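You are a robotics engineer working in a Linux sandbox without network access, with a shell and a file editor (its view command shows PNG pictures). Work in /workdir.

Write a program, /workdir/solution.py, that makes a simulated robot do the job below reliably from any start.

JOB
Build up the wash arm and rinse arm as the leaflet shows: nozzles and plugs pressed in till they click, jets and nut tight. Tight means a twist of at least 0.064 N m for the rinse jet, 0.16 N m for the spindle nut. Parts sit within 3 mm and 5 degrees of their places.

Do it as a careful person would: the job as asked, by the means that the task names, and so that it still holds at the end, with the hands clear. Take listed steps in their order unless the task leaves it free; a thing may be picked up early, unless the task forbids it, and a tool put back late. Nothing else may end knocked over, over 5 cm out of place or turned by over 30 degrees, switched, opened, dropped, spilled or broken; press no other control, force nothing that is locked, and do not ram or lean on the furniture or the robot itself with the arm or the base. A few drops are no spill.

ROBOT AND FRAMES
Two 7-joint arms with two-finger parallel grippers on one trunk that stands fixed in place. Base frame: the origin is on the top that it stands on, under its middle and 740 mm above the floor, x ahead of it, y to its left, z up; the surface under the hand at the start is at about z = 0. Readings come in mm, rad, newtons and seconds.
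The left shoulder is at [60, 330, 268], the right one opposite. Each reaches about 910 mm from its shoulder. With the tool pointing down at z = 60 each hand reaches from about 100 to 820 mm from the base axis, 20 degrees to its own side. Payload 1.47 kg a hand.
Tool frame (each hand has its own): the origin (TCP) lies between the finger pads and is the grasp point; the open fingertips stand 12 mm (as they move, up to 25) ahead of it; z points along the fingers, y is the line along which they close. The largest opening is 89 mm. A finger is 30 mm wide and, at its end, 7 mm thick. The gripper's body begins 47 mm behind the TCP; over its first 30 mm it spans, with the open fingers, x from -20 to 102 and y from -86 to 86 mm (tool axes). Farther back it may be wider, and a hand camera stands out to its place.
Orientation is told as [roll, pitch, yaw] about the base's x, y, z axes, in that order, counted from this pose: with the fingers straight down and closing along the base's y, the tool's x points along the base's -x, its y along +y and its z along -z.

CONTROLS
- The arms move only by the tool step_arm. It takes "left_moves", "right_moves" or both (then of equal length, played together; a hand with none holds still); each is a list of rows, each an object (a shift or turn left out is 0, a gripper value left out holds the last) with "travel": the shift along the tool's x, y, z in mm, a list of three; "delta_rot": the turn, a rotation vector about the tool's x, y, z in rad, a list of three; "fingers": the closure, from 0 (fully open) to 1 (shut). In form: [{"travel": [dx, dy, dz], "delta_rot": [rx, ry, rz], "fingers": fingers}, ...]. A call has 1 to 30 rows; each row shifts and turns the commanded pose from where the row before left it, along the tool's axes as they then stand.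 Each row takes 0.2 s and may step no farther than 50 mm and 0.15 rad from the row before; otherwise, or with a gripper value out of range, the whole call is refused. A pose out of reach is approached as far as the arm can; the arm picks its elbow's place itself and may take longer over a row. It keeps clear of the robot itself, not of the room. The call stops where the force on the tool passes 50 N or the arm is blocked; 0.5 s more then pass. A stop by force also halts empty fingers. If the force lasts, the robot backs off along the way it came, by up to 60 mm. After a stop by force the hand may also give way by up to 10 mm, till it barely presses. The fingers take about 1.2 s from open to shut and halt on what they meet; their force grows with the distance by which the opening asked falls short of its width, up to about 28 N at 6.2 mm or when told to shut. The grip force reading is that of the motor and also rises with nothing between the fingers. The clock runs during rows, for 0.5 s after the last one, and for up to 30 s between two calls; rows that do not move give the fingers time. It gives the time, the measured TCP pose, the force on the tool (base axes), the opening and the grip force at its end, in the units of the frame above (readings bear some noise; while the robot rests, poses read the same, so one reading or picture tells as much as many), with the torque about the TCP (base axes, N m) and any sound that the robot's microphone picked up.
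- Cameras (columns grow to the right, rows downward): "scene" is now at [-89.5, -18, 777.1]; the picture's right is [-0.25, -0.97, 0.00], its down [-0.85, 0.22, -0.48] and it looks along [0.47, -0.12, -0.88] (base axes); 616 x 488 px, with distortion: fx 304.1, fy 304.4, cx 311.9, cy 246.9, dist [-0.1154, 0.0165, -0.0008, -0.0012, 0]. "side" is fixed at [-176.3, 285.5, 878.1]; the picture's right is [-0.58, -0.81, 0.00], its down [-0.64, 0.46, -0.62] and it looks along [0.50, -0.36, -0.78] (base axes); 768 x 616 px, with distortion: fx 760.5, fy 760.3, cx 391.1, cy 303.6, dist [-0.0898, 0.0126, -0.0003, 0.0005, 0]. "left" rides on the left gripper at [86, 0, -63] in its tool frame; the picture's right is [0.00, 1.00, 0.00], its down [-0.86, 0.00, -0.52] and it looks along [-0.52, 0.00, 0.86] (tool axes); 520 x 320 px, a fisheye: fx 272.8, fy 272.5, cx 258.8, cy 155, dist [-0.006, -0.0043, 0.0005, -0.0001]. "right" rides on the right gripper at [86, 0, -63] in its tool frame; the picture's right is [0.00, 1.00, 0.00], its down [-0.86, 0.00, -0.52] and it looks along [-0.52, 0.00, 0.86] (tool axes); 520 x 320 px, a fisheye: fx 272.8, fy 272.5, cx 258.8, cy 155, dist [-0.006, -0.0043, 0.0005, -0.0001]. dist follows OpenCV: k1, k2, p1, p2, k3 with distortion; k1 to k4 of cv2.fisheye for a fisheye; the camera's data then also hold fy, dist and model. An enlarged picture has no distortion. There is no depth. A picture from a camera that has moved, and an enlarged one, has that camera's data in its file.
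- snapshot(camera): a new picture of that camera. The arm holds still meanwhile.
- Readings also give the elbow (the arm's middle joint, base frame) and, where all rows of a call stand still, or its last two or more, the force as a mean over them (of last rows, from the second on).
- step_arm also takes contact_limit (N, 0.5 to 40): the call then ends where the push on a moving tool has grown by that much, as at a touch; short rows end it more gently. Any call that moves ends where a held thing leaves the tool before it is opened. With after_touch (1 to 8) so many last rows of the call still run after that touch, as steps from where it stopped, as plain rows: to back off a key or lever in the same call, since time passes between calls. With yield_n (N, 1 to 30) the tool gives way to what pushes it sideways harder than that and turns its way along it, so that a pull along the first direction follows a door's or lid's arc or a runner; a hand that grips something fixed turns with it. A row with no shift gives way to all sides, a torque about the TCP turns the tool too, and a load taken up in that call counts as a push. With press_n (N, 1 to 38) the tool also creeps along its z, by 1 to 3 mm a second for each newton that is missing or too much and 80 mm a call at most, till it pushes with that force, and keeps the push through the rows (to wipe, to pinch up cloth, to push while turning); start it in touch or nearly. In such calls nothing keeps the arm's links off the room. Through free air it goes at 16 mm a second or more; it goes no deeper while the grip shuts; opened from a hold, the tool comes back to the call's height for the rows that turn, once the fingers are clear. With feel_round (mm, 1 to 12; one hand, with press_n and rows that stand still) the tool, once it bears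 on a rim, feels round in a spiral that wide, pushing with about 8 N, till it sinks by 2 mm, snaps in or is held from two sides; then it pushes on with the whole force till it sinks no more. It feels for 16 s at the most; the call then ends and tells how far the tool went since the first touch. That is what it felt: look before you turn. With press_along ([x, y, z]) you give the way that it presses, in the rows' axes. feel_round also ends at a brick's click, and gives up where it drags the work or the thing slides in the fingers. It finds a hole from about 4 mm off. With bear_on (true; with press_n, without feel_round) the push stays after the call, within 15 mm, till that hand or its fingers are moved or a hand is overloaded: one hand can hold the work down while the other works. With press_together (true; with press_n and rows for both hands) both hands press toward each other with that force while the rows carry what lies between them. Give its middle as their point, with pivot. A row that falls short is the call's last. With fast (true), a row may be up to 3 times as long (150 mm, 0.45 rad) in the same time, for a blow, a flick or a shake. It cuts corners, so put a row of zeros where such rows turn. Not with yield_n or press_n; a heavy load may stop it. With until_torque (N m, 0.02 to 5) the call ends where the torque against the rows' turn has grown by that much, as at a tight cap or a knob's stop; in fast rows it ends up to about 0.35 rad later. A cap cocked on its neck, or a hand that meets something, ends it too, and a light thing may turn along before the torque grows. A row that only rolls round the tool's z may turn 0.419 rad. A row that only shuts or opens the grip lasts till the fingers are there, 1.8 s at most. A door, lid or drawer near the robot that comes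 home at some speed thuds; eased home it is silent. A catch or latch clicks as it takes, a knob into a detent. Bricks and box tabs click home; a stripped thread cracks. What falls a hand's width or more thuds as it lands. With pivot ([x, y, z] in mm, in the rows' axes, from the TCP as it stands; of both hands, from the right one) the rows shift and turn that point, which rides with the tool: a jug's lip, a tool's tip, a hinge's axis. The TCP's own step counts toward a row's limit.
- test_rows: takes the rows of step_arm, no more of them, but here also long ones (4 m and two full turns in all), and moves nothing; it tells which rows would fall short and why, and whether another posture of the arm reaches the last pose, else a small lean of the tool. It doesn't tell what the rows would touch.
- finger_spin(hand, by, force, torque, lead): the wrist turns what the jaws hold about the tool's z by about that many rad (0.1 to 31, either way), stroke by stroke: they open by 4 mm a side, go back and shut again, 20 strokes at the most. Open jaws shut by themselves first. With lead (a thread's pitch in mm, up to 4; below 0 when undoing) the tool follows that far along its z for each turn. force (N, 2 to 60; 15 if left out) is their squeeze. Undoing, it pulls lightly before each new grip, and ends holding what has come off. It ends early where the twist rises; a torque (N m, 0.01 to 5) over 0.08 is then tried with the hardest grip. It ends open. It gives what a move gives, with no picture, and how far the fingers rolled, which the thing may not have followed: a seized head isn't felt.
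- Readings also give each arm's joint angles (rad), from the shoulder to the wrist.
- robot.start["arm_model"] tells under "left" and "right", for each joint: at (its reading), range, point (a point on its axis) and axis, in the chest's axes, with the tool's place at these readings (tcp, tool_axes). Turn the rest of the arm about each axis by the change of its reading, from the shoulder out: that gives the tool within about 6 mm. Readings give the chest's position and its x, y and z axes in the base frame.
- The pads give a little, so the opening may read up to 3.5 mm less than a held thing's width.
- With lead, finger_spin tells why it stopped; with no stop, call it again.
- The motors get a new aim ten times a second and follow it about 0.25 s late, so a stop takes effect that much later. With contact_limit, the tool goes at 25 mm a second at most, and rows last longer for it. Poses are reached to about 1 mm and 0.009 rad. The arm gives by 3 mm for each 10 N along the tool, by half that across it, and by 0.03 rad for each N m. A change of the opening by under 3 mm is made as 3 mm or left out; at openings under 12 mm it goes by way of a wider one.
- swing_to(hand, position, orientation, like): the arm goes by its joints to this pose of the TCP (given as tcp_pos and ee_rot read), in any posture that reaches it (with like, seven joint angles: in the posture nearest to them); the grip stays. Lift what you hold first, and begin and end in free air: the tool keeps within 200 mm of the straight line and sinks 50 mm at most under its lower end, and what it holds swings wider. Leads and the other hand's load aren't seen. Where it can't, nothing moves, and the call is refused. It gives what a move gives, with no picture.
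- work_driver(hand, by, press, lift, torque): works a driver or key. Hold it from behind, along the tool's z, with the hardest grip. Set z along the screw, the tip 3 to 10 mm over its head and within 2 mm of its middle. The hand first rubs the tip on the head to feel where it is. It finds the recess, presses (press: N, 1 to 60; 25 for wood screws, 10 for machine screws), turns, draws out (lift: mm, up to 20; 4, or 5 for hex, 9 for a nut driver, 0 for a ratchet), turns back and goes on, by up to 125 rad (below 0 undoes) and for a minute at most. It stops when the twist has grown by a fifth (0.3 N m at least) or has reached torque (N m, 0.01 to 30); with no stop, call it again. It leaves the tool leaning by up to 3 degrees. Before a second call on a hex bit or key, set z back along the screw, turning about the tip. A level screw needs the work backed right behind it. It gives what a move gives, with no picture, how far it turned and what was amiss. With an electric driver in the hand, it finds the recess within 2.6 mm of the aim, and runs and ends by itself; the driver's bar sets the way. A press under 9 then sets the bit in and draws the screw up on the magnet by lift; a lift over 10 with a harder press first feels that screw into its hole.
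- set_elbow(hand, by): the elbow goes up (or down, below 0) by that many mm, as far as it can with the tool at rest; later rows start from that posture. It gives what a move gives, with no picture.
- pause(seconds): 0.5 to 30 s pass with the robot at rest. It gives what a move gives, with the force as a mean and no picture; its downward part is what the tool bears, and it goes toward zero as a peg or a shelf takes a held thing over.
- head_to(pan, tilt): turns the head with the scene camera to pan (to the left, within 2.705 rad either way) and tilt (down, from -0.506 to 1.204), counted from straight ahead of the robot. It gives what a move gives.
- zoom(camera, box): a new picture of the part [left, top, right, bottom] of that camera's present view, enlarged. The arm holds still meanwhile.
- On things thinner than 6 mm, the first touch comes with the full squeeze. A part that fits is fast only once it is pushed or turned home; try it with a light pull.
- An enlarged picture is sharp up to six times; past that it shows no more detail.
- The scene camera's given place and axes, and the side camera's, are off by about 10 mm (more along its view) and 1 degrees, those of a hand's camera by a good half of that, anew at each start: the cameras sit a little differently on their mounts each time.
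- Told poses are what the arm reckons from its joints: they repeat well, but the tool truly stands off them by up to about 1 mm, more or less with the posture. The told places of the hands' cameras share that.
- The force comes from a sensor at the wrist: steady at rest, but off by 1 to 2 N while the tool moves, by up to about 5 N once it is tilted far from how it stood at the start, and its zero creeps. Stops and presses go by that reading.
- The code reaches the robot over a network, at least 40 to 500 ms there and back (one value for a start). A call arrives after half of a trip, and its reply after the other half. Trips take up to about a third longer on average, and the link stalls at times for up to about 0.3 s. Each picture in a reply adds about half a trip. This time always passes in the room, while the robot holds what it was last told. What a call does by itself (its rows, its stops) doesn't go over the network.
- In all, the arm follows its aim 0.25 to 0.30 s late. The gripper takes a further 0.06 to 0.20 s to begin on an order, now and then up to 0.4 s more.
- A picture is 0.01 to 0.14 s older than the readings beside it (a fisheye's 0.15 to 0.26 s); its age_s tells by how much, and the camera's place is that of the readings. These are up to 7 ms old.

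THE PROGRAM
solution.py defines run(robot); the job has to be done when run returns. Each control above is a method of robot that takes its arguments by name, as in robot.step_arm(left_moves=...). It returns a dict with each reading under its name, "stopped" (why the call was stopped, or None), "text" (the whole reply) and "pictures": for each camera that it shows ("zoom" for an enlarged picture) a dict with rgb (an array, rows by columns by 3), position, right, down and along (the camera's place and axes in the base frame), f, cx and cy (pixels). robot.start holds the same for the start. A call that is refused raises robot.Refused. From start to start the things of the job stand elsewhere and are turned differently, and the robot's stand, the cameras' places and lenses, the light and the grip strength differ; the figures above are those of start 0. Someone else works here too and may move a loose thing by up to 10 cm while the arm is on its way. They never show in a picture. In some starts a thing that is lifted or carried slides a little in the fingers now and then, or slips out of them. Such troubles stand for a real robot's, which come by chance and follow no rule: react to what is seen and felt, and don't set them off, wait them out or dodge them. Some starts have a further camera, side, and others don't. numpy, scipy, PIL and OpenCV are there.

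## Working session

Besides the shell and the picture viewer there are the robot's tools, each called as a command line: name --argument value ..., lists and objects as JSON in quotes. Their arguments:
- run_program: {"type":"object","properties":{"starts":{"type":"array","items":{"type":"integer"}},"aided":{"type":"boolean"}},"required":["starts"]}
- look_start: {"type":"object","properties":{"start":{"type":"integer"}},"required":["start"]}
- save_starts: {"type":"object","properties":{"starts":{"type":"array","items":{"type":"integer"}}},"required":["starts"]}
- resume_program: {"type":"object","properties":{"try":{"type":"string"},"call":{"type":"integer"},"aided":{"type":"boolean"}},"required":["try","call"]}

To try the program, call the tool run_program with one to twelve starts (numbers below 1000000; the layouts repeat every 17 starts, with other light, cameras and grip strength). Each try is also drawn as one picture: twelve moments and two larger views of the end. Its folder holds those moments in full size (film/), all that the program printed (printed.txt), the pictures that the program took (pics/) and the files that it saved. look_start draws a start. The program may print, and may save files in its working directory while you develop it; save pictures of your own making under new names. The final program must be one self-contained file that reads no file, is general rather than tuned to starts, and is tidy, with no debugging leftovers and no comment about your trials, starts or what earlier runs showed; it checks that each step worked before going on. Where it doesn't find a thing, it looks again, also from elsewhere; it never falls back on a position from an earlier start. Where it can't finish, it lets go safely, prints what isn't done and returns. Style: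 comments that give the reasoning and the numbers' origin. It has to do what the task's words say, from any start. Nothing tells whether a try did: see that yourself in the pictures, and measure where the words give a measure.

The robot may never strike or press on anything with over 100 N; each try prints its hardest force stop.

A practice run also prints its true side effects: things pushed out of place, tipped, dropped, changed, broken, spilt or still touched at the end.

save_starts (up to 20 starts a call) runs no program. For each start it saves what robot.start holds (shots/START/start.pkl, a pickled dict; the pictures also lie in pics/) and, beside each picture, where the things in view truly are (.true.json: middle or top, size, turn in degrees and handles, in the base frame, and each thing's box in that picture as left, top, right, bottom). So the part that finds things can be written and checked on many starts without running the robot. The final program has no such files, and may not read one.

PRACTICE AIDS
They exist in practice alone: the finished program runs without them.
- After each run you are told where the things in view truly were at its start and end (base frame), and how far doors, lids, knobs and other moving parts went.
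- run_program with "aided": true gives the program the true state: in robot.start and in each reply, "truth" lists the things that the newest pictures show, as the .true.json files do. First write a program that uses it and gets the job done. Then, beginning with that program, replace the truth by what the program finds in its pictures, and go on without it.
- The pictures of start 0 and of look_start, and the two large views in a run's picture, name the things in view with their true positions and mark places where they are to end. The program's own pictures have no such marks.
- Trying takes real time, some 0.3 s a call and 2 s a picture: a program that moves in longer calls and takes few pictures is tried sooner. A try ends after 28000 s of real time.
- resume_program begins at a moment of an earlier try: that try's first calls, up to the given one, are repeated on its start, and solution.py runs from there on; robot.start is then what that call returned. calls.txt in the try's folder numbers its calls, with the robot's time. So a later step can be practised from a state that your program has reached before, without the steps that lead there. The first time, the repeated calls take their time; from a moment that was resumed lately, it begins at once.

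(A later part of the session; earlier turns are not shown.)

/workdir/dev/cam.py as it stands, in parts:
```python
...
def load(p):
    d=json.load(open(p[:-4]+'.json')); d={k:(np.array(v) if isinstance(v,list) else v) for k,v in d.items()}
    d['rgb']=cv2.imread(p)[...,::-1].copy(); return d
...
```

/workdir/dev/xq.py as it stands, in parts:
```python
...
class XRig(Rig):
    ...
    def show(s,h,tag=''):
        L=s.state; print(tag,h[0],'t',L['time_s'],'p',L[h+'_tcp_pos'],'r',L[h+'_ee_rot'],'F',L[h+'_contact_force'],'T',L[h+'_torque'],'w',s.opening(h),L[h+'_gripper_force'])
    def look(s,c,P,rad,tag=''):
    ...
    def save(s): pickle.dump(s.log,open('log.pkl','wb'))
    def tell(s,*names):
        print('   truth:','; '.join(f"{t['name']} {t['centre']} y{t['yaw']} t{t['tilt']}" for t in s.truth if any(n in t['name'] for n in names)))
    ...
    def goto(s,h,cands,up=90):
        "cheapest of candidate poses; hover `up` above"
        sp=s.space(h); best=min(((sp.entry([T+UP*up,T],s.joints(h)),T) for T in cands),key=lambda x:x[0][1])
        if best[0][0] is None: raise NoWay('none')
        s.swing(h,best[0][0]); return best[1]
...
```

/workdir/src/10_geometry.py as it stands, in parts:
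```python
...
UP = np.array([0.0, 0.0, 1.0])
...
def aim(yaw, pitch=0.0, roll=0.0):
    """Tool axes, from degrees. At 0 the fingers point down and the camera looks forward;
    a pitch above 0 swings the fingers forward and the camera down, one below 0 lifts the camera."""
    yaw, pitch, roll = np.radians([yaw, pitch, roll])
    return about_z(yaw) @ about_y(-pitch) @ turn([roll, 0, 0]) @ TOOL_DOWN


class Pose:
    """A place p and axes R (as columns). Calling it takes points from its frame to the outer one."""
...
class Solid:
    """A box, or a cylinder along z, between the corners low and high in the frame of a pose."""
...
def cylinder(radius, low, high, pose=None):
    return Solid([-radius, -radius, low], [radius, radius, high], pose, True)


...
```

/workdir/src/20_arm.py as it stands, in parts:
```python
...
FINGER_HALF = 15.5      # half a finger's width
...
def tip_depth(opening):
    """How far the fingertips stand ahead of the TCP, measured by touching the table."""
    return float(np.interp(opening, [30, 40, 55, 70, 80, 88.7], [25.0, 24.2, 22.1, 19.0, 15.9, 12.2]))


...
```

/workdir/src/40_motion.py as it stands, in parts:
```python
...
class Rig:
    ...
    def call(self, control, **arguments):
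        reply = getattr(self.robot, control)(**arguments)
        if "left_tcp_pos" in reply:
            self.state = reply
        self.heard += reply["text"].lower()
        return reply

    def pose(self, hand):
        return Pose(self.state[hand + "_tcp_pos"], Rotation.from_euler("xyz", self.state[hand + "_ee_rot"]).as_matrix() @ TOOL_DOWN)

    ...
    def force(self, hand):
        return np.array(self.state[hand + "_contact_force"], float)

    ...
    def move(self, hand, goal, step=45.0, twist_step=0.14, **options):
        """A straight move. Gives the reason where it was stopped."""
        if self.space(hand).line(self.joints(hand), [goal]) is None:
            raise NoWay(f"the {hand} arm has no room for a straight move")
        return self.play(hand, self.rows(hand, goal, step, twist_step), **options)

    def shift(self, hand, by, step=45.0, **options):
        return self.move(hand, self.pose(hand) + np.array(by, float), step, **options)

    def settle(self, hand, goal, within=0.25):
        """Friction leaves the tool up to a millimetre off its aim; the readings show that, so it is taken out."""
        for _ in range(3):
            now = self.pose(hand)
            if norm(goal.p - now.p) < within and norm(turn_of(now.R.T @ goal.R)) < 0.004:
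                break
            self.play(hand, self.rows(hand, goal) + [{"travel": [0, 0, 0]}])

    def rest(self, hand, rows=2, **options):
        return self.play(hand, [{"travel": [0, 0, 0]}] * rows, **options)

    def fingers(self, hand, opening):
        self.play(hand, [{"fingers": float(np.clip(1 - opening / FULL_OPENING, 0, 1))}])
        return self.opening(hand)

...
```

```bash
cd /workdir && cat dev/v0.py dev/cal0.py dev/rect.py dev/mos.py dev/cam.py; ls start0/pics shots/5/pics; python3 -c "
import json
t=json.load(open('shots/5/pics/'+sorted(__import__('os').listdir('shots/5/pics'))[-1])) if 0 else None
import glob
for f in sorted(glob.glob('shots/5/pics/*scene*.true.json')): print(open(f).read()[:3000])
"
```

```text
from kin import *
class Picture:
    def __init__(self, data, camera, mount=np.zeros(6)):
        self.rgb = cv2.GaussianBlur(data["rgb"].astype(np.float32), (0, 0), 0.8)
        self.raw = data["rgb"]
        self.camera = camera
        u, _, vt = np.linalg.svd(np.stack([data["right"], data["down"], data["along"]], 1))
        self.told = np.array(data["position"], float), u @ vt
        self.f, self.centre = data["f"], np.array([data["cx"], data["cy"]])
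        self.correct(mount)
    def correct(self, mount):
        self.position = self.told[0] + self.told[1] @ mount[:3]
        self.axes = self.told[1] @ turn(mount[3:])
    def project(self, points):
        c = (points - self.position) @ self.axes
        return self.f * c[..., :2] / np.maximum(c[..., 2:], 1.0) + self.centre
    def ray(self, uv):
        uv=np.asarray(uv,float)
        return np.concatenate([(uv-self.centre)/self.f,np.ones(uv.shape[:-1]+(1,))],-1)@self.axes.T
    def hit(self, uv, z):
        d=self.ray(uv); return self.position+d*(z-self.position[2])/d[...,2:]
    def sample(self, image, uv):
        uv=uv.astype(np.float32)
        return cv2.remap(image, uv[...,0], uv[...,1], cv2.INTER_LINEAR, borderMode=cv2.BORDER_REPLICATE)
    def inside(self, uv, margin=2):
        h,w=self.rgb.shape[:2]
        return (uv[...,0]>margin)&(uv[...,1]>margin)&(uv[...,0]<w-1-margin)&(uv[...,1]<h-1-margin)
def outline(pic,pieces,spacing=6):
    "pieces in world coords -> 3D points, uv, normals"
    hulls=[]
    for pts in pieces:
        uv=pic.project(pts); i=cv2.convexHull(uv.astype(np.float32),clockwise=False,returnPoints=False).ravel()
        a=uv[i]; e=np.roll(a,-1,0)-a; L=np.linalg.norm(e,axis=1)+1e-9
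        n=np.stack([e[:,1],-e[:,0]],1)/L[:,None]
        hulls.append((pts[i],a,n,L))
    out=[]
    for k,(X,a,n,L) in enumerate(hulls):
        ends=np.cumsum(L); s=np.arange(spacing/2,ends[-1],spacing); j=np.searchsorted(ends,s); t=1-(ends[j]-s)/L[j]
        P=X[j]+t[:,None]*(np.roll(X,-1,0)[j]-X[j]); uv=pic.project(P); keep=pic.inside(uv)
        for m,(_,b,nb,_) in enumerate(hulls):
            if m!=k: keep&=(uv@nb.T-(b*nb).sum(1)).max(1)>2
        out.append((P[keep],uv[keep],n[j][keep]))
    return [np.concatenate(x) for x in zip(*out)]
def snap(pic,sig,uv,n,reach):
    s=np.arange(-reach-1,reach+1.01,1.0); prof=pic.sample(sig,uv[:,None]+s[None,:,None]*n[:,None])
    g=prof[:,:-2]-prof[:,2:]; k=g[:,1:-1].argmax(1)+1; r=np.arange(len(k))
    a,b,c=g[r,k-1],g[r,k],g[r,k+1]; off=s[k+1]+np.clip(0.5*(a-c)/np.minimum(a-2*b+c,-1e-6),-1,1)
    return uv+off[:,None]*n,b
def box(sx,sy,z0,z1): return np.array([[x*sx/2,y*sy/2,z] for x in(-1,1) for y in(-1,1) for z in(z0,z1)],float)
def lathe(prof,n=48):
    a=np.linspace(0,2*np.pi,n,endpoint=False)
    return np.concatenate([np.stack([r*np.cos(a),r*np.sin(a),np.full(n,h)],1) for r,h in prof])
import sys; sys.path.insert(0,'dev')
from v0 import *; from mos import mosaic
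np.set_printoptions(precision=2,suppress=True,linewidth=160)
L=pickle.load(open('runs/006_start0/log.pkl','rb'))
P=[Picture(e['pic'],e['cam']) for e in L]
use=[i for i,e in enumerate(L) if e['tag'].startswith('rack')]
cams=['left','right','scene']
x=np.r_[np.zeros(18),365,148,20,0,140,138,12, 335,-390,20,0,86,84,12]
def setup(x):
    for p in P: k=cams.index(p.camera); p.correct(x[6*k:6*k+6]*[1,1,1,.01,.01,.01])
def rack(x,i):
    r=x[18:25] if L[i]['tag']=='rack' else x[25:32]
    return r
def world(r,U): return (U*[r[4],r[5],r[6]])@about_z(r[3]/100).T+r[:3]
U=box(1,1,-1,0)
for reach in (50,35,20,10,5,3,3):
    setup(x); M=[]
    for i in use:
        p=P[i]; r=rack(x,i); X,uv,n=outline(p,[world(r,U)],8)
        sig=np.clip((p.rgb[...,0]+5)/(p.rgb[...,2]+5),0.6,0.85)*200+ (p.rgb[...,0] if reach<6 else 0)*0.0
        if reach<6: sig=p.rgb[...,0].copy()
        t,s=snap(p,sig,uv,n,reach); ok=s>8
        M.append((i,((X-r[:3])@about_z(r[3]/100)/r[4:7])[ok],t[ok],n[ok]))
    def res(y,split=False):
        setup(y); o=[]
        for i,Ui,t,n in M:
            p=P[i]; W=world(rack(y,i),Ui); o.append(((p.project(W)-t)*n).sum(1)*np.linalg.norm(W-p.position,axis=1)/p.f)
        if split: return o
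        return np.concatenate(o+[y[:18]*0.02])
    x=least_squares(res,x,loss='soft_l1' if reach>10 else 'cauchy',f_scale=0.3).x
    print(reach,np.array([np.median(np.abs(r)) for r in res(x,True)]))
print(x[:18].reshape(3,6));print(x[18:].reshape(2,7))
pickle.dump({c:x[6*k:6*k+6]*[1,1,1,.01,.01,.01] for k,c in enumerate(cams)},open('dev/mount0.pkl','wb'))
import sys; sys.path.insert(0,'dev')
from v0 import *; from mos import mosaic
np.set_printoptions(precision=2,suppress=True,linewidth=160)
L=pickle.load(open('runs/006_start0/log.pkl','rb')); MT=pickle.load(open('dev/mount0.pkl','rb'))
P=[Picture(e['pic'],e['cam'],MT[e['cam']]) for e in L]
def rect(p,o,e1,e2,r1,r2,s=14,grid=5,gain=1.5):
    a=np.arange(r1[0]*s,r1[1]*s)/s;b=np.arange(r2[1]*s,r2[0]*s,-1)/s
    X=np.array(o,float)+a[None,:,None]*np.array(e1)+b[:,None,None]*np.array(e2)
    im=(p.sample(p.raw,p.project(X))[...,::-1]*gain).clip(0,255).astype(np.uint8).copy()
    ov=im.copy()
    for v in range(-400,400,grid):
        if r1[0]<v<r1[1]: u=int((v-r1[0])*s); cv2.line(ov,(u,0),(u,9999),(255,255,255)); cv2.putText(im,str(v),(u+1,12),0,.4,(0,255,255))
        if r2[0]<v<r2[1]: u=int((r2[1]-v)*s); cv2.line(ov,(0,u),(9999,u),(255,255,255)); cv2.putText(im,str(v),(1,u-2),0,.4,(0,255,255))
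    return cv2.addWeighted(im,.75,ov,.25,0)
def flat(i,c,z,yaw=0,r=20,s=14,**k):
    a=np.radians(yaw); return rect(P[i],[c[0],c[1],z],[np.sin(a),-np.cos(a),0],[np.cos(a),np.sin(a),0],(-r,r),(-r,r),s,**k)
def side(i,c,z0,z1,r=20,s=14,**k):
    d=unit((np.array([*c,0])-P[i].position)*[1,1,0]); return rect(P[i],[c[0],c[1],0],[d[1],-d[0],0],UP,(-r,r),(z0,z1),s,**k)
if __name__=='__main__':
    mosaic([flat(6,(362,297),10.5,-16,r=18,s=17),flat(30,(343,-492),10.5,20,r=18,s=17),side(8,(192,98),-5,35,s=15),side(10,(232,39),3,48,22,s=13,gain=3),side(26,(497,-343),3,48,22,s=13,gain=3),side(25,(370,-100),110,150,s=15)],'/tmp/a.png',3)
    print(P[27].hit([260,260],38),P[29].hit([378,368],36),P[30].hit([250,245],10.5))
import cv2,numpy as np,sys,glob
def mosaic(files,out,cols=3,scale=1.0,label=True):
    ims=[]
    for f in files:
        im=cv2.imread(f) if isinstance(f,str) else f
        if scale!=1: im=cv2.resize(im,None,fx=scale,fy=scale,interpolation=cv2.INTER_AREA if scale<1 else cv2.INTER_CUBIC)
        if label and isinstance(f,str): cv2.putText(im,'/'.join(f.split('/')[-3::2])[:-4],(4,14),0,0.45,(0,255,255),1)
        ims.append(im)
    h=max(i.shape[0] for i in ims);w=max(i.shape[1] for i in ims)
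    rows=(len(ims)+cols-1)//cols
    M=np.zeros((rows*h,cols*w,3),np.uint8)
    for k,i in enumerate(ims): M[k//cols*h:k//cols*h+i.shape[0],k%cols*w:k%cols*w+i.shape[1]]=i
    cv2.imwrite(out,M)
if __name__=='__main__':
    mosaic(sys.argv[4:],sys.argv[1],int(sys.argv[2]),float(sys.argv[3]))
import numpy as np, cv2, json
def load(p):
    d=json.load(open(p[:-4]+'.json')); d={k:(np.array(v) if isinstance(v,list) else v) for k,v in d.items()}
    d['rgb']=cv2.imread(p)[...,::-1].copy(); return d
def ray(p,uv):
    uv=np.array(uv,float).reshape(-1,1,2)
    K=np.array([[p['f'],0,p['cx']],[0,p.get('fy',p['f']),p['cy']],[0,0,1]])
    if p.get('model')=='fisheye': n=cv2.fisheye.undistortPoints(uv,K,np.array(p['dist'])[:4])
    elif 'dist' in p: n=cv2.undistortPoints(uv,K,np.array(p['dist']))
    else: n=(uv-[p['cx'],p['cy']])/p['f']
    n=n.reshape(-1,2)
    return n[:,:1]*p['right']+n[:,1:]*p['down']+p['along']
def hit(p,uv,z=0):
    d=ray(p,uv); return p['position']+d*((z-p['position'][2])/d[:,2:])
def proj(p,X):
    X=np.array(X,float).reshape(-1,3); d=X-p['position']; c=np.stack([d@p['right'],d@p['down'],d@p['along']],1)
    K=np.array([[p['f'],0,p['cx']],[0,p.get('fy',p['f']),p['cy']],[0,0,1]])
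    if p.get('model')=='fisheye': return cv2.fisheye.projectPoints(c.reshape(-1,1,3),np.zeros(3),np.zeros(3),K,np.array(p['dist'])[:4])[0].reshape(-1,2)
    return cv2.projectPoints(c,np.zeros(3),np.zeros(3),K,np.array(p.get('dist',np.zeros(5))))[0].reshape(-1,2)
shots/5/pics:
000_left.json
000_left.png
000_left.true.json
000_right.json
000_right.png
000_right.true.json
000_scene.json
000_scene.png
000_scene.true.json
000_side.json
000_side.png
000_side.true.json

start0/pics:
000_left.json
000_left.png
000_right.json
000_right.png
000_scene.json
000_scene.png
000_side.json
000_side.png
{"time_s": 0.0, "things": [{"name": "arm manifold", "centre": [370.0, 50.0, 77.0], "size": [140.0, 140.0, 138.0], "yaw": -90.0, "tilt": 0, "foot_top_z": [8.0, 146.0], "box": [285, 213, 334, 264]}, {"name": "seal ring", "centre": [333.0, 184.0, 12.0], "size": [54.0, 51.0, 8.0], "yaw": -157.0, "tilt": 0, "foot_top_z": [8.0, 17.0], "box": [252, 241, 271, 259]}, {"name": "thrust washer", "centre": [405.0, 175.0, 12.0], "size": [46.0, 44.0, 8.0], "yaw": 90.0, "tilt": 0, "foot_top_z": [8.0, 16.0], "box": [261, 221, 276, 236]}, {"name": "wash arm", "centre": [495.0, 150.0, 29.0], "size": [396.0, 58.0, 26.0], "yaw": -90.0, "tilt": 0, "foot_top_z": [16.0, 42.0], "box": [215, 192, 345, 213]}, {"name": "bearing bush", "centre": [378.0, -78.0, 24.0], "size": [38.0, 36.0, 31.0], "yaw": 22.0, "tilt": 0, "foot_top_z": [8.0, 39.0], "box": [347, 232, 361, 246]}, {"name": "spacer sleeve", "centre": [255.0, -65.0, 16.0], "size": [28.0, 27.0, 16.0], "yaw": 121.0, "tilt": 0, "foot_top_z": [8.0, 24.0], "box": [343, 275, 354, 286]}, {"name": "rinse arm", "centre": [226.0, 157.0, 22.0], "size": [306.0, 42.0, 18.0], "yaw": 103.0, "tilt": 2, "foot_top_z": [8.0, 36.0], "box": [206, 271, 323, 296]}, {"name": "top washer",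 "centre": [202.0, -167.0, 12.0], "size": [32.0, 30.0, 8.0], "yaw": 149.0, "tilt": 0, "foot_top_z": [8.0, 16.0], "box": [380, 296, 393, 309]}, {"name": "wash nozzle", "centre": [319.0, 423.0, 11.0], "size": [21.0, 21.0, 26.0], "yaw": 107.0, "tilt": 90, "foot_top_z": [0.0, 21.0], "box": [175, 244, 185, 252]}, {"name": "wash nozzle", "centre": [310.0, 298.0, 23.0], "size": [21.0, 21.0, 26.0], "yaw": 90.0, "tilt": 0, "foot_top_z": [10.0, 36.0], "box": [215, 248, 224, 256]}, {"name": "wash nozzle", "centre": [372.0, 443.0, 11.0], "size": [21.0, 21.0, 26.0], "yaw": 61.0, "tilt": 90, "foot_top_z": [0.0, 21.0], "box": [174, 228, 184, 237]}, {"name": "wash nozzle", "centre": [256.0, 384.0, 18.0], "size": [21.0, 21.0, 26.0], "yaw": -53.0, "tilt": 90, "foot_top_z": [5.0, 31.0], "box": [182, 262, 190, 272]}, {"name": "wash nozzle", "centre": [311.0, 383.0, 18.0], "size": [21.0, 21.0, 26.0], "yaw": -71.0, "tilt": 90, "foot_top_z": [5.0, 31.0], "box": [187, 246, 195, 256]}, {"name": "wash nozzle", "centre": [365.0, 246.0, 23.0], "size": [21.0, 21.0, 26.0], "yaw": 90.0, "tilt": 0, "foot_top_z": [10.0, 36.0], "box": [237, 232, 245, 240]}, {"name": "end plug", "centre": [427.0, 410.0, 13.0], "size": [25.0, 25.0, 26.0], "yaw": -116.0, "tilt": 0, "foot_top_z": [0.0, 26.0], "box": [188, 212, 198, 222]}, {"name": "end plug", "centre": [420.0, 298.0, 23.0], "size": [25.0, 25.0, 26.0], "yaw": 90.0, "tilt": 0, "foot_top_z": [10.0, 36.0], "box": [223, 214, 232, 223]}]}
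```

View /workdir/start0/pics/000_scene.png

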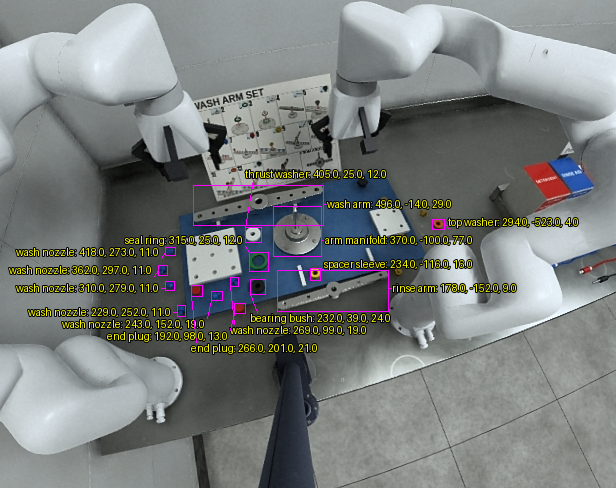

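View /workdir/start0/pics/000_side.png

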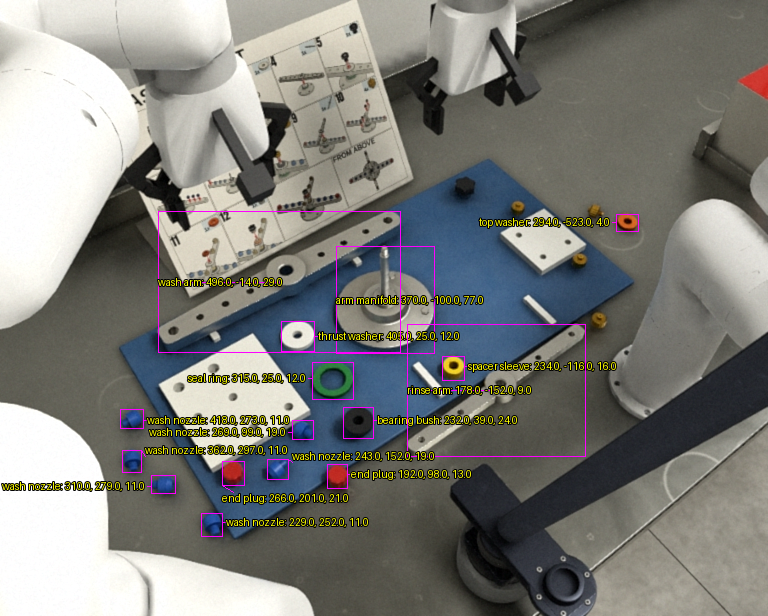

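look_start --start 5

```text
time_s: 0.0
left_tcp_pos: [399.2, 233.6, 314.1]
left_ee_rot: [0.0, 0.0, 0.0]
left_contact_force: [0.2, 0.2, 0.2]
left_torque: [-0.03, 0.02, 0.0]
left_gripper_width: 88.9
left_gripper_force: 0.0
left_joint angles: [1.335, -0.675, -0.775, 2.183, -0.454, 1.487, -2.417]
left_elbow: [60.1, 487.9, 519.9]
right_tcp_pos: [385.0, -72.1, 349.7]
right_ee_rot: [0.0, 0.0, 0.0]
right_contact_force: [-0.1, 0.0, 0.0]
right_torque: [0.0, -0.01, 0.0]
right_gripper_width: 88.9
right_gripper_force: 0.1
right_joint angles: [0.689, -0.215, -0.017, 1.92, -0.003, 1.436, -2.468]
right_elbow: [51.7, -338.1, 565.0]
chest position: [0.1, -0.2, 268.0]
chest axes: [[1.0, 0.0, 0.0], [0.0, 1.0, 0.0], [0.0, 0.0, 1.0]]
head pan, tilt: [0.077, 1.058]
pictures: runs/008_start5/pics/000_scene.png, runs/008_start5/pics/000_right.png, runs/008_start5/pics/000_left.png, runs/008_start5/pics/000_side.png
```

View /workdir/runs/008_start5/pics/000_side.png

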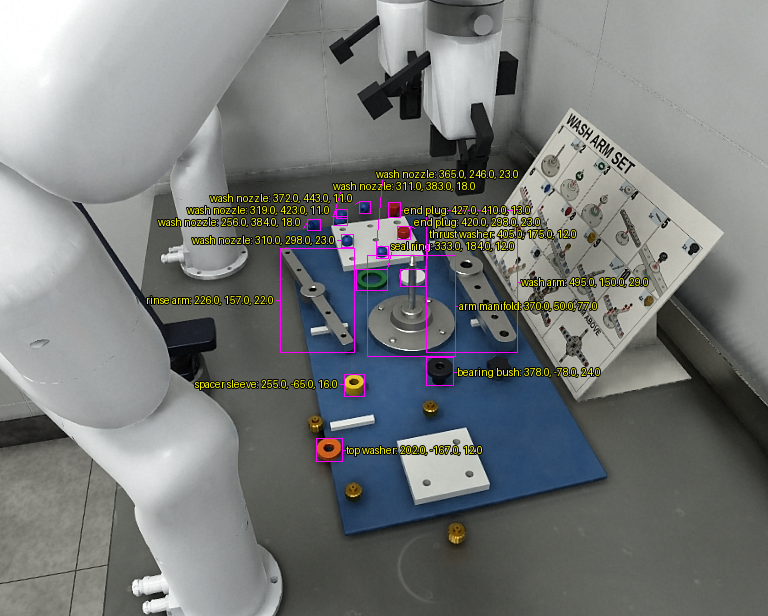

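```bash
cd /workdir && cat >> dev/xq.py <<'EOF'
def grip_pose(low,R,width):
    "tool pose with the lowest pad corner at `low`"
    s=R[2,0]   # how far tool x points up
    x=-np.clip(s/0.5,-1,1)*(FINGER_HALF-1.0)
    return Pose(np.array(low,float)-R@np.array([x,0,tip_depth(width)]),R)
def seen(rig,*names):
    r=rig.call('snapshot',camera='side' if 'side' in rig.intr else 'scene'); rig.tell(*names)
def pick(rig,h,low,width,pitch,yaws,margin=14,up=70):
    rig.fingers(h,min(88,width+margin))
    T=rig.goto(h,[grip_pose(low,aim(y,pitch),width) for y in yaws],up)
    rig.settle(h,T+UP*up); rig.move(h,T+UP*8); rig.move(h,T,step=2,contact_limit=6); rig.settle(h,T); rig.show(h,'at')
    rig.fingers(h,0); rig.rest(h,2); rig.show(h,'gripped'); return T
EOF
cat > dev/build.sh <<'EOF'
#!/bin/bash
# usage: dev/build.sh runfile
cd /workdir && cat src/10_geometry.py src/20_arm.py src/30_bench.py src/40_motion.py dev/xq.py "$1" > solution.py && python3 -c "import ast;ast.parse(open('solution.py').read())"
EOF
chmod +x dev/build.sh
cat > /tmp/r.py <<'EOF'
def run(robot):
    rig=XRig(robot,(370,50)); M=np.array([370,50,0.])
    rig.solids.append(cylinder(8,0,146,Pose(M)))
    h='left'
    rig.fingers('right',30); rig.goto('right',[Pose([330,-330,250],aim(y)) for y in (0,30,-30)],0)
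    for name,low,w,z in (('seal',[333,184,9.0],54,41),('thrust',[405,175,9.0],46,50)):
        T=pick(rig,h,low,w,-56,[100,120,140])
        rig.look(h,low,45,'held'); rig.tell(name)
        rig.shift(h,[0,0,150]); rig.rest(h,3); rig.show(h,'lifted'); rig.look(h,np.array(low)+[0,0,150],45,'held'); rig.tell(name)
        G=Pose(T.p+M-[low[0],low[1],0]+[0,0,z-low[2]],T.R)
        top=G+UP*(152-z)
        rig.move(h,top); rig.settle(h,top); rig.look(h,M+[0,0,150],45,'over'); rig.tell(name)
        rig.move(h,G+UP*15,step=5,contact_limit=4); rig.show(h,'low'); rig.look(h,M+[0,0,z+15],45,'low')
        rig.move(h,G+UP*-4,step=1,contact_limit=4); rig.rest(h,3); rig.show(h,'down'); print(rig.pose(h).p-G.p)
        rig.look(h,M+[0,0,z],45,'down'); rig.tell(name)
        rig.fingers(h,w+14); rig.look(h,M+[0,0,z],45,'open'); rig.tell(name)
        rig.shift(h,-rig.pose(h).z*50); rig.shift(h,[0,0,60]); seen(rig,name,'manif')
    rig.save()
EOF
dev/build.sh /tmp/r.py
```

```text
(no output)
```

run_program --starts '[5]' --aided true

```text
start 5: the program crashed; ended at 94 s after 61 calls; force stops 0; side effects: none; picture: runs/009_start5/film.png
truly, at the start (base frame, mm): arm manifold middle [370.0, 50.0, 77.0], turned -90.0 degrees; seal ring middle [333.0, 184.0, 12.0], turned -157.0 degrees; thrust washer middle [405.0, 175.0, 12.0], turned 90.0 degrees; wash arm middle [495.0, 150.0, 29.0], turned -90.0 degrees; bearing bush middle [378.0, -78.0, 24.0], turned 22.0 degrees; spacer sleeve middle [255.0, -65.0, 16.0], turned 121.0 degrees; rinse arm middle [226.0, 157.0, 22.0], turned 103.0 degrees; top washer middle [202.0, -167.0, 12.0], turned 149.0 degrees; wash nozzle middle [319.0, 423.0, 11.0], turned 107.0 degrees; wash nozzle middle [310.0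, 298.0, 23.0], turned 90.0 degrees; wash nozzle middle [372.0, 443.0, 11.0], turned 61.0 degrees; wash nozzle middle [256.0, 384.0, 18.0], turned -53.0 degrees; wash nozzle middle [311.0, 383.0, 18.0], turned -71.0 degrees; wash nozzle middle [365.0, 246.0, 23.0], turned 90.0 degrees; end plug middle [427.0, 410.0, 13.0], turned -116.0 degrees; end plug middle [420.0, 298.0, 23.0], turned 90.0 degrees
truly, at the end (base frame, mm): arm manifold middle [370.0, 50.0, 77.0], turned -90.0 degrees; seal ring middle [370.0, 50.0, 43.0], turned -153.0 degrees; thrust washer middle [370.0, 50.0, 52.0], turned 90.0 degrees; wash arm middle [495.0, 150.0, 29.0], turned -90.0 degrees; bearing bush middle [378.0, -78.0, 24.0], turned 22.0 degrees; spacer sleeve middle [255.0, -65.0, 16.0], turned 121.0 degrees; rinse arm middle [226.0, 157.0, 22.0], turned 103.0 degrees; top washer middle [202.0, -167.0, 12.0], turned 149.0 degrees; wash nozzle middle [319.0, 423.0, 11.0], turned 107.0 degrees; wash nozzle middle [310.0, 299.0, 23.0], turned 87.0 degrees; wash nozzle middle [372.0, 443.0, 11.0], turned 61.0 degrees; wash nozzle middle [256.0, 384.0, 18.0], turned -53.0 degrees; wash nozzle middle [311.0, 383.0, 18.0], turned -71.0 degrees; wash nozzle middle [365.0, 246.0, 23.0], turned 90.0 degrees; end plug middle [427.0, 410.0, 13.0], turned -116.0 degrees; end plug middle [420.0, 298.0, 23.0], turned 90.0 degrees
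0.1, 196.5, 182.0] r [0.002, 0.991, 1.75] F [-0.1, -0.1, -0.1] T [0.03, 0.0, 0.01] w 29.3 25.0
   truth: seal ring [332.0, 184.0, 160.0] y-155.0 t1
   truth: seal ring [370.0, 49.0, 155.0] y-156.0 t0
low l t 40.0 p [368.3, 60.1, 80.4] r [-0.005, 0.972, 1.742] F [0.3, 0.2, -0.2] T [-0.01, 0.02, -0.04] w 51.7 28.5
   STOP stopped in row 15 (left hand): the force on the tool changed by as much as was asked; the commanded 
down l t 45.9 p [368.4, 59.5, 67.9] r [0.002, 0.976, 1.747] F [0.4, -0.2, -0.3] T [0.0, 0.03, -0.04] w 51.7 27.9
[ 0.19 -0.67  2.44]
   truth: seal ring [370.0, 51.0, 46.0] y-153.0 t5
   truth: seal ring [370.0, 50.0, 43.0] y-153.0 t0
   truth: arm manifold [370.0, 50.0, 77.0] y-90.0 t0; seal ring [370.0, 50.0, 43.0] y-153.0 t0
at l t 66.1 p [402.1, 186.0, 33.7] r [0.002, 0.979, 1.745] F [0.0, 0.0, 0.2] T [0.03, 0.0, 0.01] w 60.4 0.1
gripped l t 69.7 p [402.3, 186.1, 33.9] r [0.0, 0.979, 1.744] F [0.0, 0.2, 0.3] T [-0.01, 0.0, -0.01] w 45.2 26.8
   truth: thrust washer [404.0, 175.0, 12.0] y90.0 t0
lifted l t 73.6 p [401.9, 185.7, 183.8] r [0.002, 0.977, 1.745] F [0.2, -0.1, -0.5] T [-0.02, 0.01, -0.03] w 45.2 27.0
   truth: thrust washer [404.0, 174.0, 162.0] y90.0 t0
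   truth: thrust washer [370.0, 50.0, 156.0] y90.0 t0
low l t 84.7 p [368.7, 61.4, 90.9] r [0.0, 0.979, 1.744] F [0.1, -0.1, -0.4] T [0.0, 0.0, 0.0] w 45.2 27.4
   STOP stopped in row 19 (left hand): the force on the tool changed by as much as was asked; the commanded 
down l t 91.5 p [368.3, 61.0, 73.9] r [-0.002, 0.979, 1.742] F [0.3, 0.0, -0.1] T [-0.01, -0.01, -0.01] w 45.2 27.3
[ 0.25 -0.09 -1.18]
   truth: thrust washer [370.0, 50.0, 52.0] y90.0 t0
   truth: thrust washer [370.0, 50.0, 52.0] y90.0 t0
Traceback (most recent call last):
  File "solution.py", line 632, in run
    rig.shift(h,-rig.pose(h).z*50); rig.shift(h,[0,0,60]); seen(rig,name,'manif')
    ~~~~~~~~~^^^^^^^^^^^^^^^^^^^^^
  File "solution.py", line 506, in shift
    return self.move(hand, self.pose(hand) + np.array(by, float), step, **options)
           ~~~~~~~~~^^^^^^^^^^^^^^^^^^^^^^^^^^^^^^^^^^^^^^^^^^^^^^^^^^^^^^^^^^^^^^
  File "solution.py", line 502, in move
    raise NoWay(f"the {hand} arm has no room for a straight move")
<run_path>.NoWay: the left arm has no room for a straight move
```

```bash
cd /workdir && head -12 runs/009_start5/printed.txt; ls runs/009_start5/pics | grep png | tr '\n' ' '; python3 dev/mos.py /tmp/a.png 4 0.7 $(ls runs/009_start5/pics/*zoom*.png | head -12); tail -5 runs/009_start5/calls.txt
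```

```text
at l t 19.8 p [331.5, 194.1, 33.6] r [-0.005, 0.969, 1.74] F [1.2, -1.7, 9.0] T [0.86, 0.19, -0.07] w 68.0 0.1
gripped l t 24.2 p [331.7, 194.8, 34.5] r [0.0, 0.977, 1.751] F [1.7, -2.5, 3.5] T [0.25, 0.1, -0.04] w 29.3 25.0
   truth: seal ring [334.0, 183.0, 12.0] y-155.0 t0
lifted l t 28.1 p [330.1, 196.5, 182.0] r [0.002, 0.991, 1.75] F [-0.1, -0.1, -0.1] T [0.03, 0.0, 0.01] w 29.3 25.0
   truth: seal ring [332.0, 184.0, 160.0] y-155.0 t1
   truth: seal ring [370.0, 49.0, 155.0] y-156.0 t0
low l t 40.0 p [368.3, 60.1, 80.4] r [-0.005, 0.972, 1.742] F [0.3, 0.2, -0.2] T [-0.01, 0.02, -0.04] w 51.7 28.5
   STOP stopped in row 15 (left hand): the force on the tool changed by as much as was asked; the commanded 
down l t 45.9 p [368.4, 59.5, 67.9] r [0.002, 0.976, 1.747] F [0.4, -0.2, -0.3] T [0.0, 0.03, -0.04] w 51.7 27.9
[ 0.19 -0.67  2.44]
   truth: seal ring [370.0, 51.0, 46.0] y-153.0 t5
   truth: seal ring [370.0, 50.0, 43.0] y-153.0 t0
000_left.png 000_right.png 000_scene.png 000_side.png 019_zoom.png 023_zoom.png 029_zoom.png 032_zoom.png 036_zoom.png 038_zoom.png 042_side.png 058_zoom.png 062_zoom.png 068_zoom.png 071_zoom.png 075_zoom.png 077_zoom.png 57 90.0 s step_arm
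58 91.5 s step_arm
59 91.9 s zoom
60 93.6 s step_arm
61 94.0 s zoom
```

View /tmp/a.png

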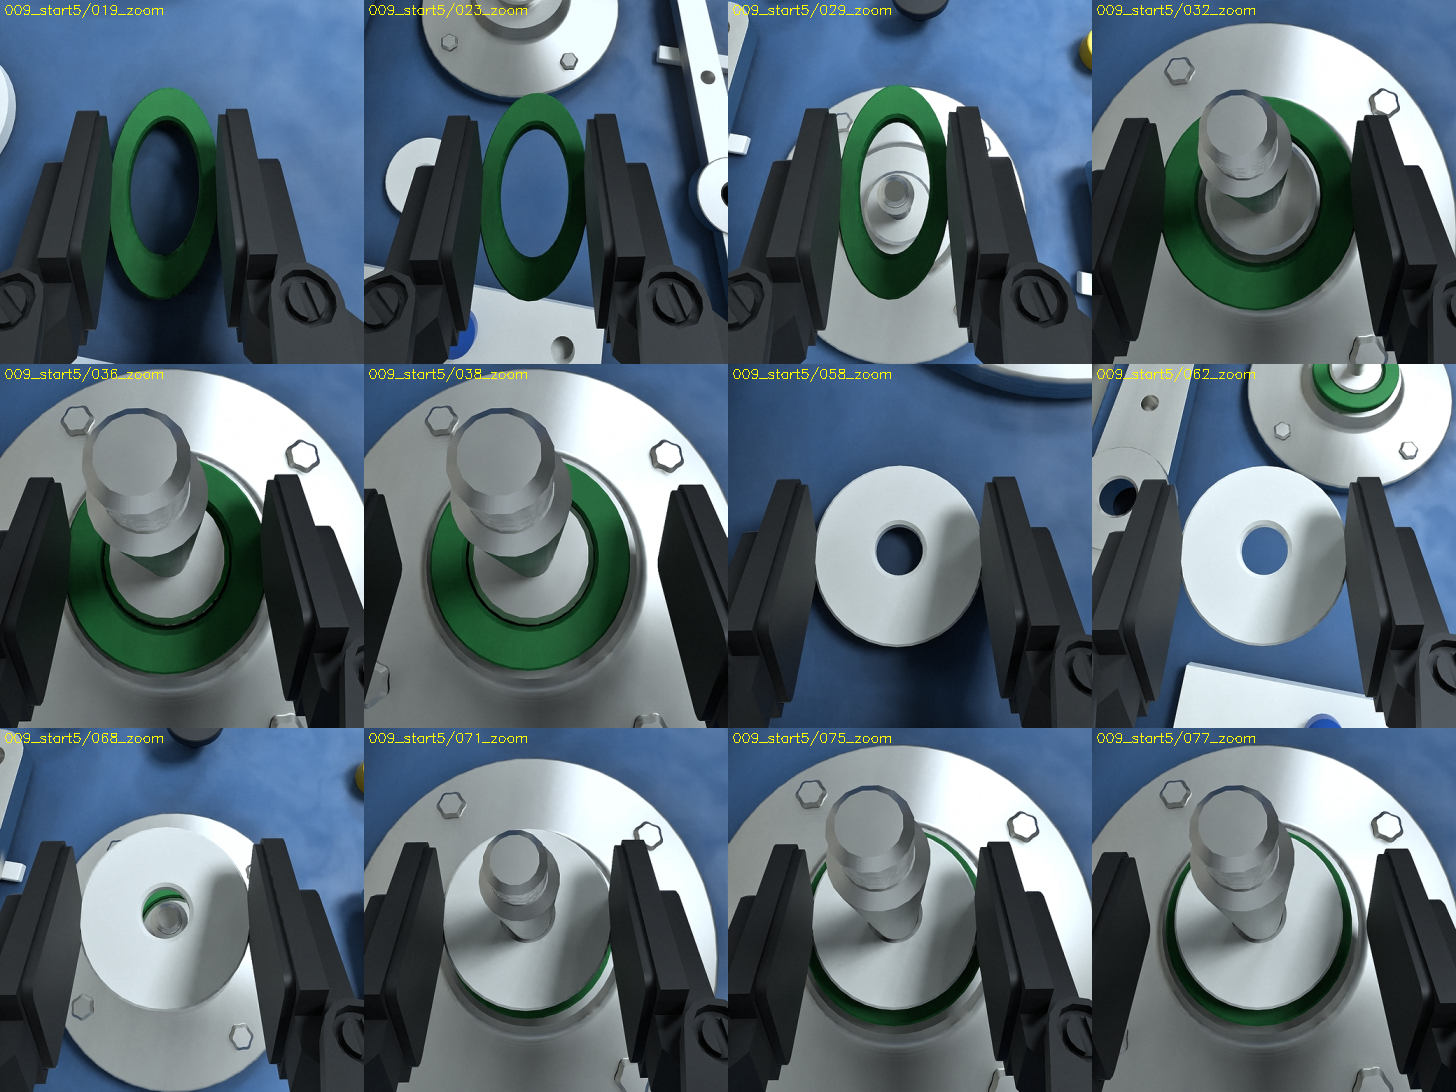

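```bash
cd /workdir
cat > /tmp/r.py <<'EOF'
def run(robot):
    rig=XRig(robot,(370,50)); M=np.array([370,50,0.]); 
    rig.state=robot.step_arm(left_moves=[{'travel':[0,0,0]}])
    rig.solids.append(cylinder(8,0,146,Pose(M)))
    h='left'
    rig.shift(h,[0,0,120]); seen(rig,'wash arm')
    low=[495,150,26]; z=66
    T=pick(rig,h,low,58,-40,[90]); rig.look(h,[495,150,42],60,'held'); rig.tell('wash arm')
    rig.shift(h,[0,0,150],step=20); rig.rest(h,3); rig.show(h,'lifted'); rig.look(h,[495,150,192],60,'held'); rig.tell('wash arm')
    G=Pose(T.p+M-[low[0],low[1],0]+[0,0,z-low[2]],T.R); top=G+UP*96
    rig.move(h,top,step=25); rig.settle(h,top); rig.look(h,M+[0,0,170],60,'over'); rig.tell('wash arm')
    rig.move(h,G+UP*10,step=5,contact_limit=4); rig.show(h,'low')
    rig.move(h,G+UP*-4,step=1,contact_limit=4); rig.rest(h,3); rig.show(h,'down'); print(rig.pose(h).p-G.p)
    rig.look(h,M+[0,0,82],60,'down'); rig.tell('wash arm')
    rig.fingers(h,72); rig.look(h,M+[0,0,82],60,'open'); rig.tell('wash arm')
    rig.shift(h,[0,0,110]); seen(rig,'wash arm','manif')
    rig.solids.append(Solid([-25,-200,50],[25,200,100],Pose(M)))
    rig.goto(h,[Pose([330,330,250],aim(y)) for y in (0,30,-30)],0)
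    h='right'
    low=[378,-78,29]; z=82.7
    T=pick(rig,h,low,38,0,[0,180]); rig.look(h,[378,-78,39],45,'held'); rig.tell('bush')
    rig.shift(h,[0,0,150]); rig.rest(h,3); rig.show(h,'lifted'); rig.look(h,[378,-78,189],45,'held'); rig.tell('bush')
    G=Pose(T.p+M-[low[0],low[1],0]+[0,0,52],T.R); top=G+UP*92
    rig.move(h,top,step=25); rig.settle(h,top); rig.look(h,M+[0,0,160],45,'over'); rig.tell('bush')
    rig.move(h,G+UP*25,step=5,contact_limit=4); rig.show(h,'low'); print(rig.pose(h).p-G.p)
    rig.move(h,G+UP*-4,step=1,contact_limit=8); rig.rest(h,3); rig.show(h,'down'); print(rig.pose(h).p-G.p)
    rig.look(h,M+[0,0,82],60,'down'); rig.tell('wash arm','bush')
    rig.fingers(h,52); rig.shift(h,[0,0,90]); seen(rig,'wash arm','bush','manif')
    rig.save()
EOF
dev/build.sh /tmp/r.py
```

```text
(no output)
```

resume_program --try "009_start5" --call 60 --aided true

```text
start 5: the program crashed; ended at 147 s after 34 calls; force stops 0; side effects: none; picture: runs/010_start5/film.png
truly, at the start (base frame, mm): arm manifold middle [370.0, 50.0, 77.0], turned -90.0 degrees; seal ring middle [333.0, 184.0, 12.0], turned -157.0 degrees; thrust washer middle [405.0, 175.0, 12.0], turned 90.0 degrees; wash arm middle [495.0, 150.0, 29.0], turned -90.0 degrees; bearing bush middle [378.0, -78.0, 24.0], turned 22.0 degrees; spacer sleeve middle [255.0, -65.0, 16.0], turned 121.0 degrees; rinse arm middle [226.0, 157.0, 22.0], turned 103.0 degrees; top washer middle [202.0, -167.0, 12.0], turned 149.0 degrees; wash nozzle middle [319.0, 423.0, 11.0], turned 107.0 degrees; wash nozzle middle [310.0, 298.0, 23.0], turned 90.0 degrees; wash nozzle middle [372.0, 443.0, 11.0], turned 61.0 degrees; wash nozzle middle [256.0, 384.0, 18.0], turned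 -53.0 degrees; wash nozzle middle [311.0, 383.0, 18.0], turned -71.0 degrees; wash nozzle middle [365.0, 246.0, 23.0], turned 90.0 degrees; end plug middle [427.0, 410.0, 13.0], turned -116.0 degrees; end plug middle [420.0, 298.0, 23.0], turned 90.0 degrees
truly, at the end (base frame, mm): arm manifold middle [370.0, 50.0, 77.0], turned -90.0 degrees; seal ring middle [370.0, 50.0, 43.0], turned -153.0 degrees; thrust washer middle [370.0, 50.0, 52.0], turned 90.0 degrees; wash arm middle [371.0, 49.0, 69.0], turned -90.0 degrees; bearing bush middle [378.0, -78.0, 24.0], turned 22.0 degrees; spacer sleeve middle [255.0, -65.0, 16.0], turned 121.0 degrees; rinse arm middle [226.0, 157.0, 22.0], turned 103.0 degrees; top washer middle [202.0, -167.0, 12.0], turned 149.0 degrees; wash nozzle middle [319.0, 423.0, 11.0], turned 107.0 degrees; wash nozzle middle [310.0, 299.0, 23.0], turned 87.0 degrees; wash nozzle middle [372.0, 443.0, 11.0], turned 61.0 degrees; wash nozzle middle [256.0, 384.0, 18.0], turned -53.0 degrees; wash nozzle middle [311.0, 383.0, 18.0], turned -71.0 degrees; wash nozzle middle [365.0, 246.0, 23.0], turned 90.0 degrees; end plug middle [427.0, 410.0, 13.0], turned -116.0 degrees; end plug middle [420.0, 298.0, 23.0], turned 90.0 degrees
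   truth: wash arm [495.0, 150.0, 29.0] y-90.0 t0
at l t 111.6 p [495.4, 153.3, 51.7] r [0.0, 0.698, 1.569] F [0.2, 0.0, 0.1] T [0.02, 0.02, -0.01] w 71.8 0.1
gripped l t 115.2 p [495.1, 153.3, 51.7] r [0.002, 0.698, 1.569] F [0.6, 0.3, 0.1] T [-0.08, -0.03, -0.1] w 58.1 27.5
   truth: wash arm [495.0, 150.0, 29.0] y-90.0 t0
lifted l t 120.4 p [495.6, 153.3, 202.1] r [0.002, 0.697, 1.569] F [0.2, 0.1, -3.7] T [-0.02, 0.03, -0.02] w 58.1 27.8
   truth: wash arm [496.0, 150.0, 180.0] y-90.0 t0
   truth: wash arm [370.0, 49.0, 165.0] y-90.0 t0
low l t 132.5 p [370.0, 52.1, 100.9] r [0.002, 0.697, 1.576] F [0.3, 0.3, -3.6] T [-0.03, 0.04, -0.02] w 58.1 27.9
   STOP stopped in row 13 (left hand): the force on the tool changed by as much as was asked; the commanded 
down l t 137.6 p [370.4, 52.6, 91.7] r [0.002, 0.697, 1.576] F [0.4, 0.0, -3.7] T [-0.01, 0.04, -0.03] w 58.1 27.6
[ 0.4  -0.1  -0.08]
   truth: wash arm [371.0, 49.0, 69.0] y-90.0 t0
   truth: wash arm [371.0, 49.0, 69.0] y-90.0 t0
   truth: arm manifold [370.0, 50.0, 77.0] y-90.0 t0; wash arm [371.0, 49.0, 69.0] y-90.0 t0
Traceback (most recent call last):
  File "solution.py", line 636, in run
    T=pick(rig,h,low,38,0,[0,180]); rig.look(h,[378,-78,39],45,'held'); rig.tell('bush')
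  File "solution.py", line 613, in pick
    T=rig.goto(h,[grip_pose(low,aim(y,pitch),width) for y in yaws],up)
  File "solution.py", line 601, in goto
    if best[0][0] is None: raise NoWay('none')
                           ^^^^^^^^^^^^^^^^^^^
<run_path>.NoWay: none
```

```bash
cd /workdir
cat > /tmp/r.py <<'EOF'
def run(robot):
    rig=XRig(robot,(370,50)); M=np.array([370,50,0.]); 
    rig.state=robot.step_arm(left_moves=[{'travel':[0,0,0]}])
    rig.solids.append(cylinder(8,0,146,Pose(M)))
    rig.shift('left',[0,0,120])
    h='right'; lowb=[378,-78,29]
    Tb=pick(rig,h,lowb,38,0,[0,180]); rig.shift(h,[0,0,150]); rig.shift(h,[-40,-250,0]); rig.look(h,rig.pose(h)([0,0,20]),45,'held')
    h='left'; low=[495,150,26]; z=66
    T=pick(rig,h,low,58,-40,[90]); rig.shift(h,[0,0,150],step=20)
    G=Pose(T.p+M-[low[0],low[1],0]+[0,0,z-low[2]],T.R); top=G+UP*96
    rig.move(h,top,step=25); rig.settle(h,top)
    rig.move(h,G+UP*6,step=10); rig.move(h,G+UP*-4,step=1,contact_limit=4)
    rig.fingers(h,72); rig.shift(h,[0,0,110]); seen(rig,'wash arm','manif')
    rig.solids.append(Solid([-25,-200,50],[25,200,100],Pose(M)))
    rig.goto(h,[Pose([330,330,250],aim(y)) for y in (0,30,-30)],0)
    h='right'; T=Tb; low=lowb
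    G=Pose(T.p+M-[low[0],low[1],0]+[0,0,53],T.R); top=G+UP*92
    rig.move(h,top,step=25); rig.settle(h,top); rig.look(h,M+[0,0,160],45,'over'); rig.tell('bush')
    rig.move(h,G+UP*25,step=5,contact_limit=4); rig.show(h,'low'); print(rig.pose(h).p-G.p)
    rig.move(h,G+UP*-4,step=1,contact_limit=8); rig.rest(h,3); rig.show(h,'down'); print(rig.pose(h).p-G.p)
    rig.look(h,M+[0,0,82],60,'down'); rig.tell('wash arm','bush')
    rig.fingers(h,52); rig.shift(h,[0,0,90]); seen(rig,'wash arm','bush','manif')
    rig.goto(h,[Pose([330,-300,250],aim(y)) for y in (0,30,-30)],0)
    h='left'
    for name,low,w,y in (('nozzle',[365,246,22],20.8,140),('plug',[420,298,22],25,180)):
        low=np.array(low,float)
        if name=='nozzle': low=np.array([310,298.5,22.])
        T=pick(rig,h,low,w,0,[90,-90]); rig.shift(h,[0,0,100]); rig.look(h,rig.pose(h)([0,0,25]),35,'held')
        G=Pose(T.p+M+[0,y,0]-[low[0],low[1],0]+[0,0,78-20],T.R); top=G+UP*20
        rig.move(h,G+UP*42); rig.move(h,top); rig.settle(h,top); rig.look(h,M+[0,y,85],35,'over')
        rig.move(h,G+UP*-4,step=1,contact_limit=3); rig.show(h,'touch'); print(rig.pose(h).p-G.p); rig.look(h,M+[0,y,85],35,'touch')
        for k in range(12):
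            rig.shift(h,[0,0,-1.5],step=1); rig.rest(h,2); print(k,rig.pose(h).p-G.p,rig.force(h))
            if k%3==2: rig.look(h,M+[0,y,85],35,'press'); seen(rig,'wash arm','manif')
            if 'click' in rig.heard or rig.force(h)[2]>30: break
        rig.heard=''
        rig.fingers(h,w+10); rig.shift(h,[0,0,60]); rig.look(h,M+[0,y,85],35,'after'); seen(rig,'wash arm','manif')
    rig.save()
EOF
dev/build.sh /tmp/r.py
```

```text
(no output)
```

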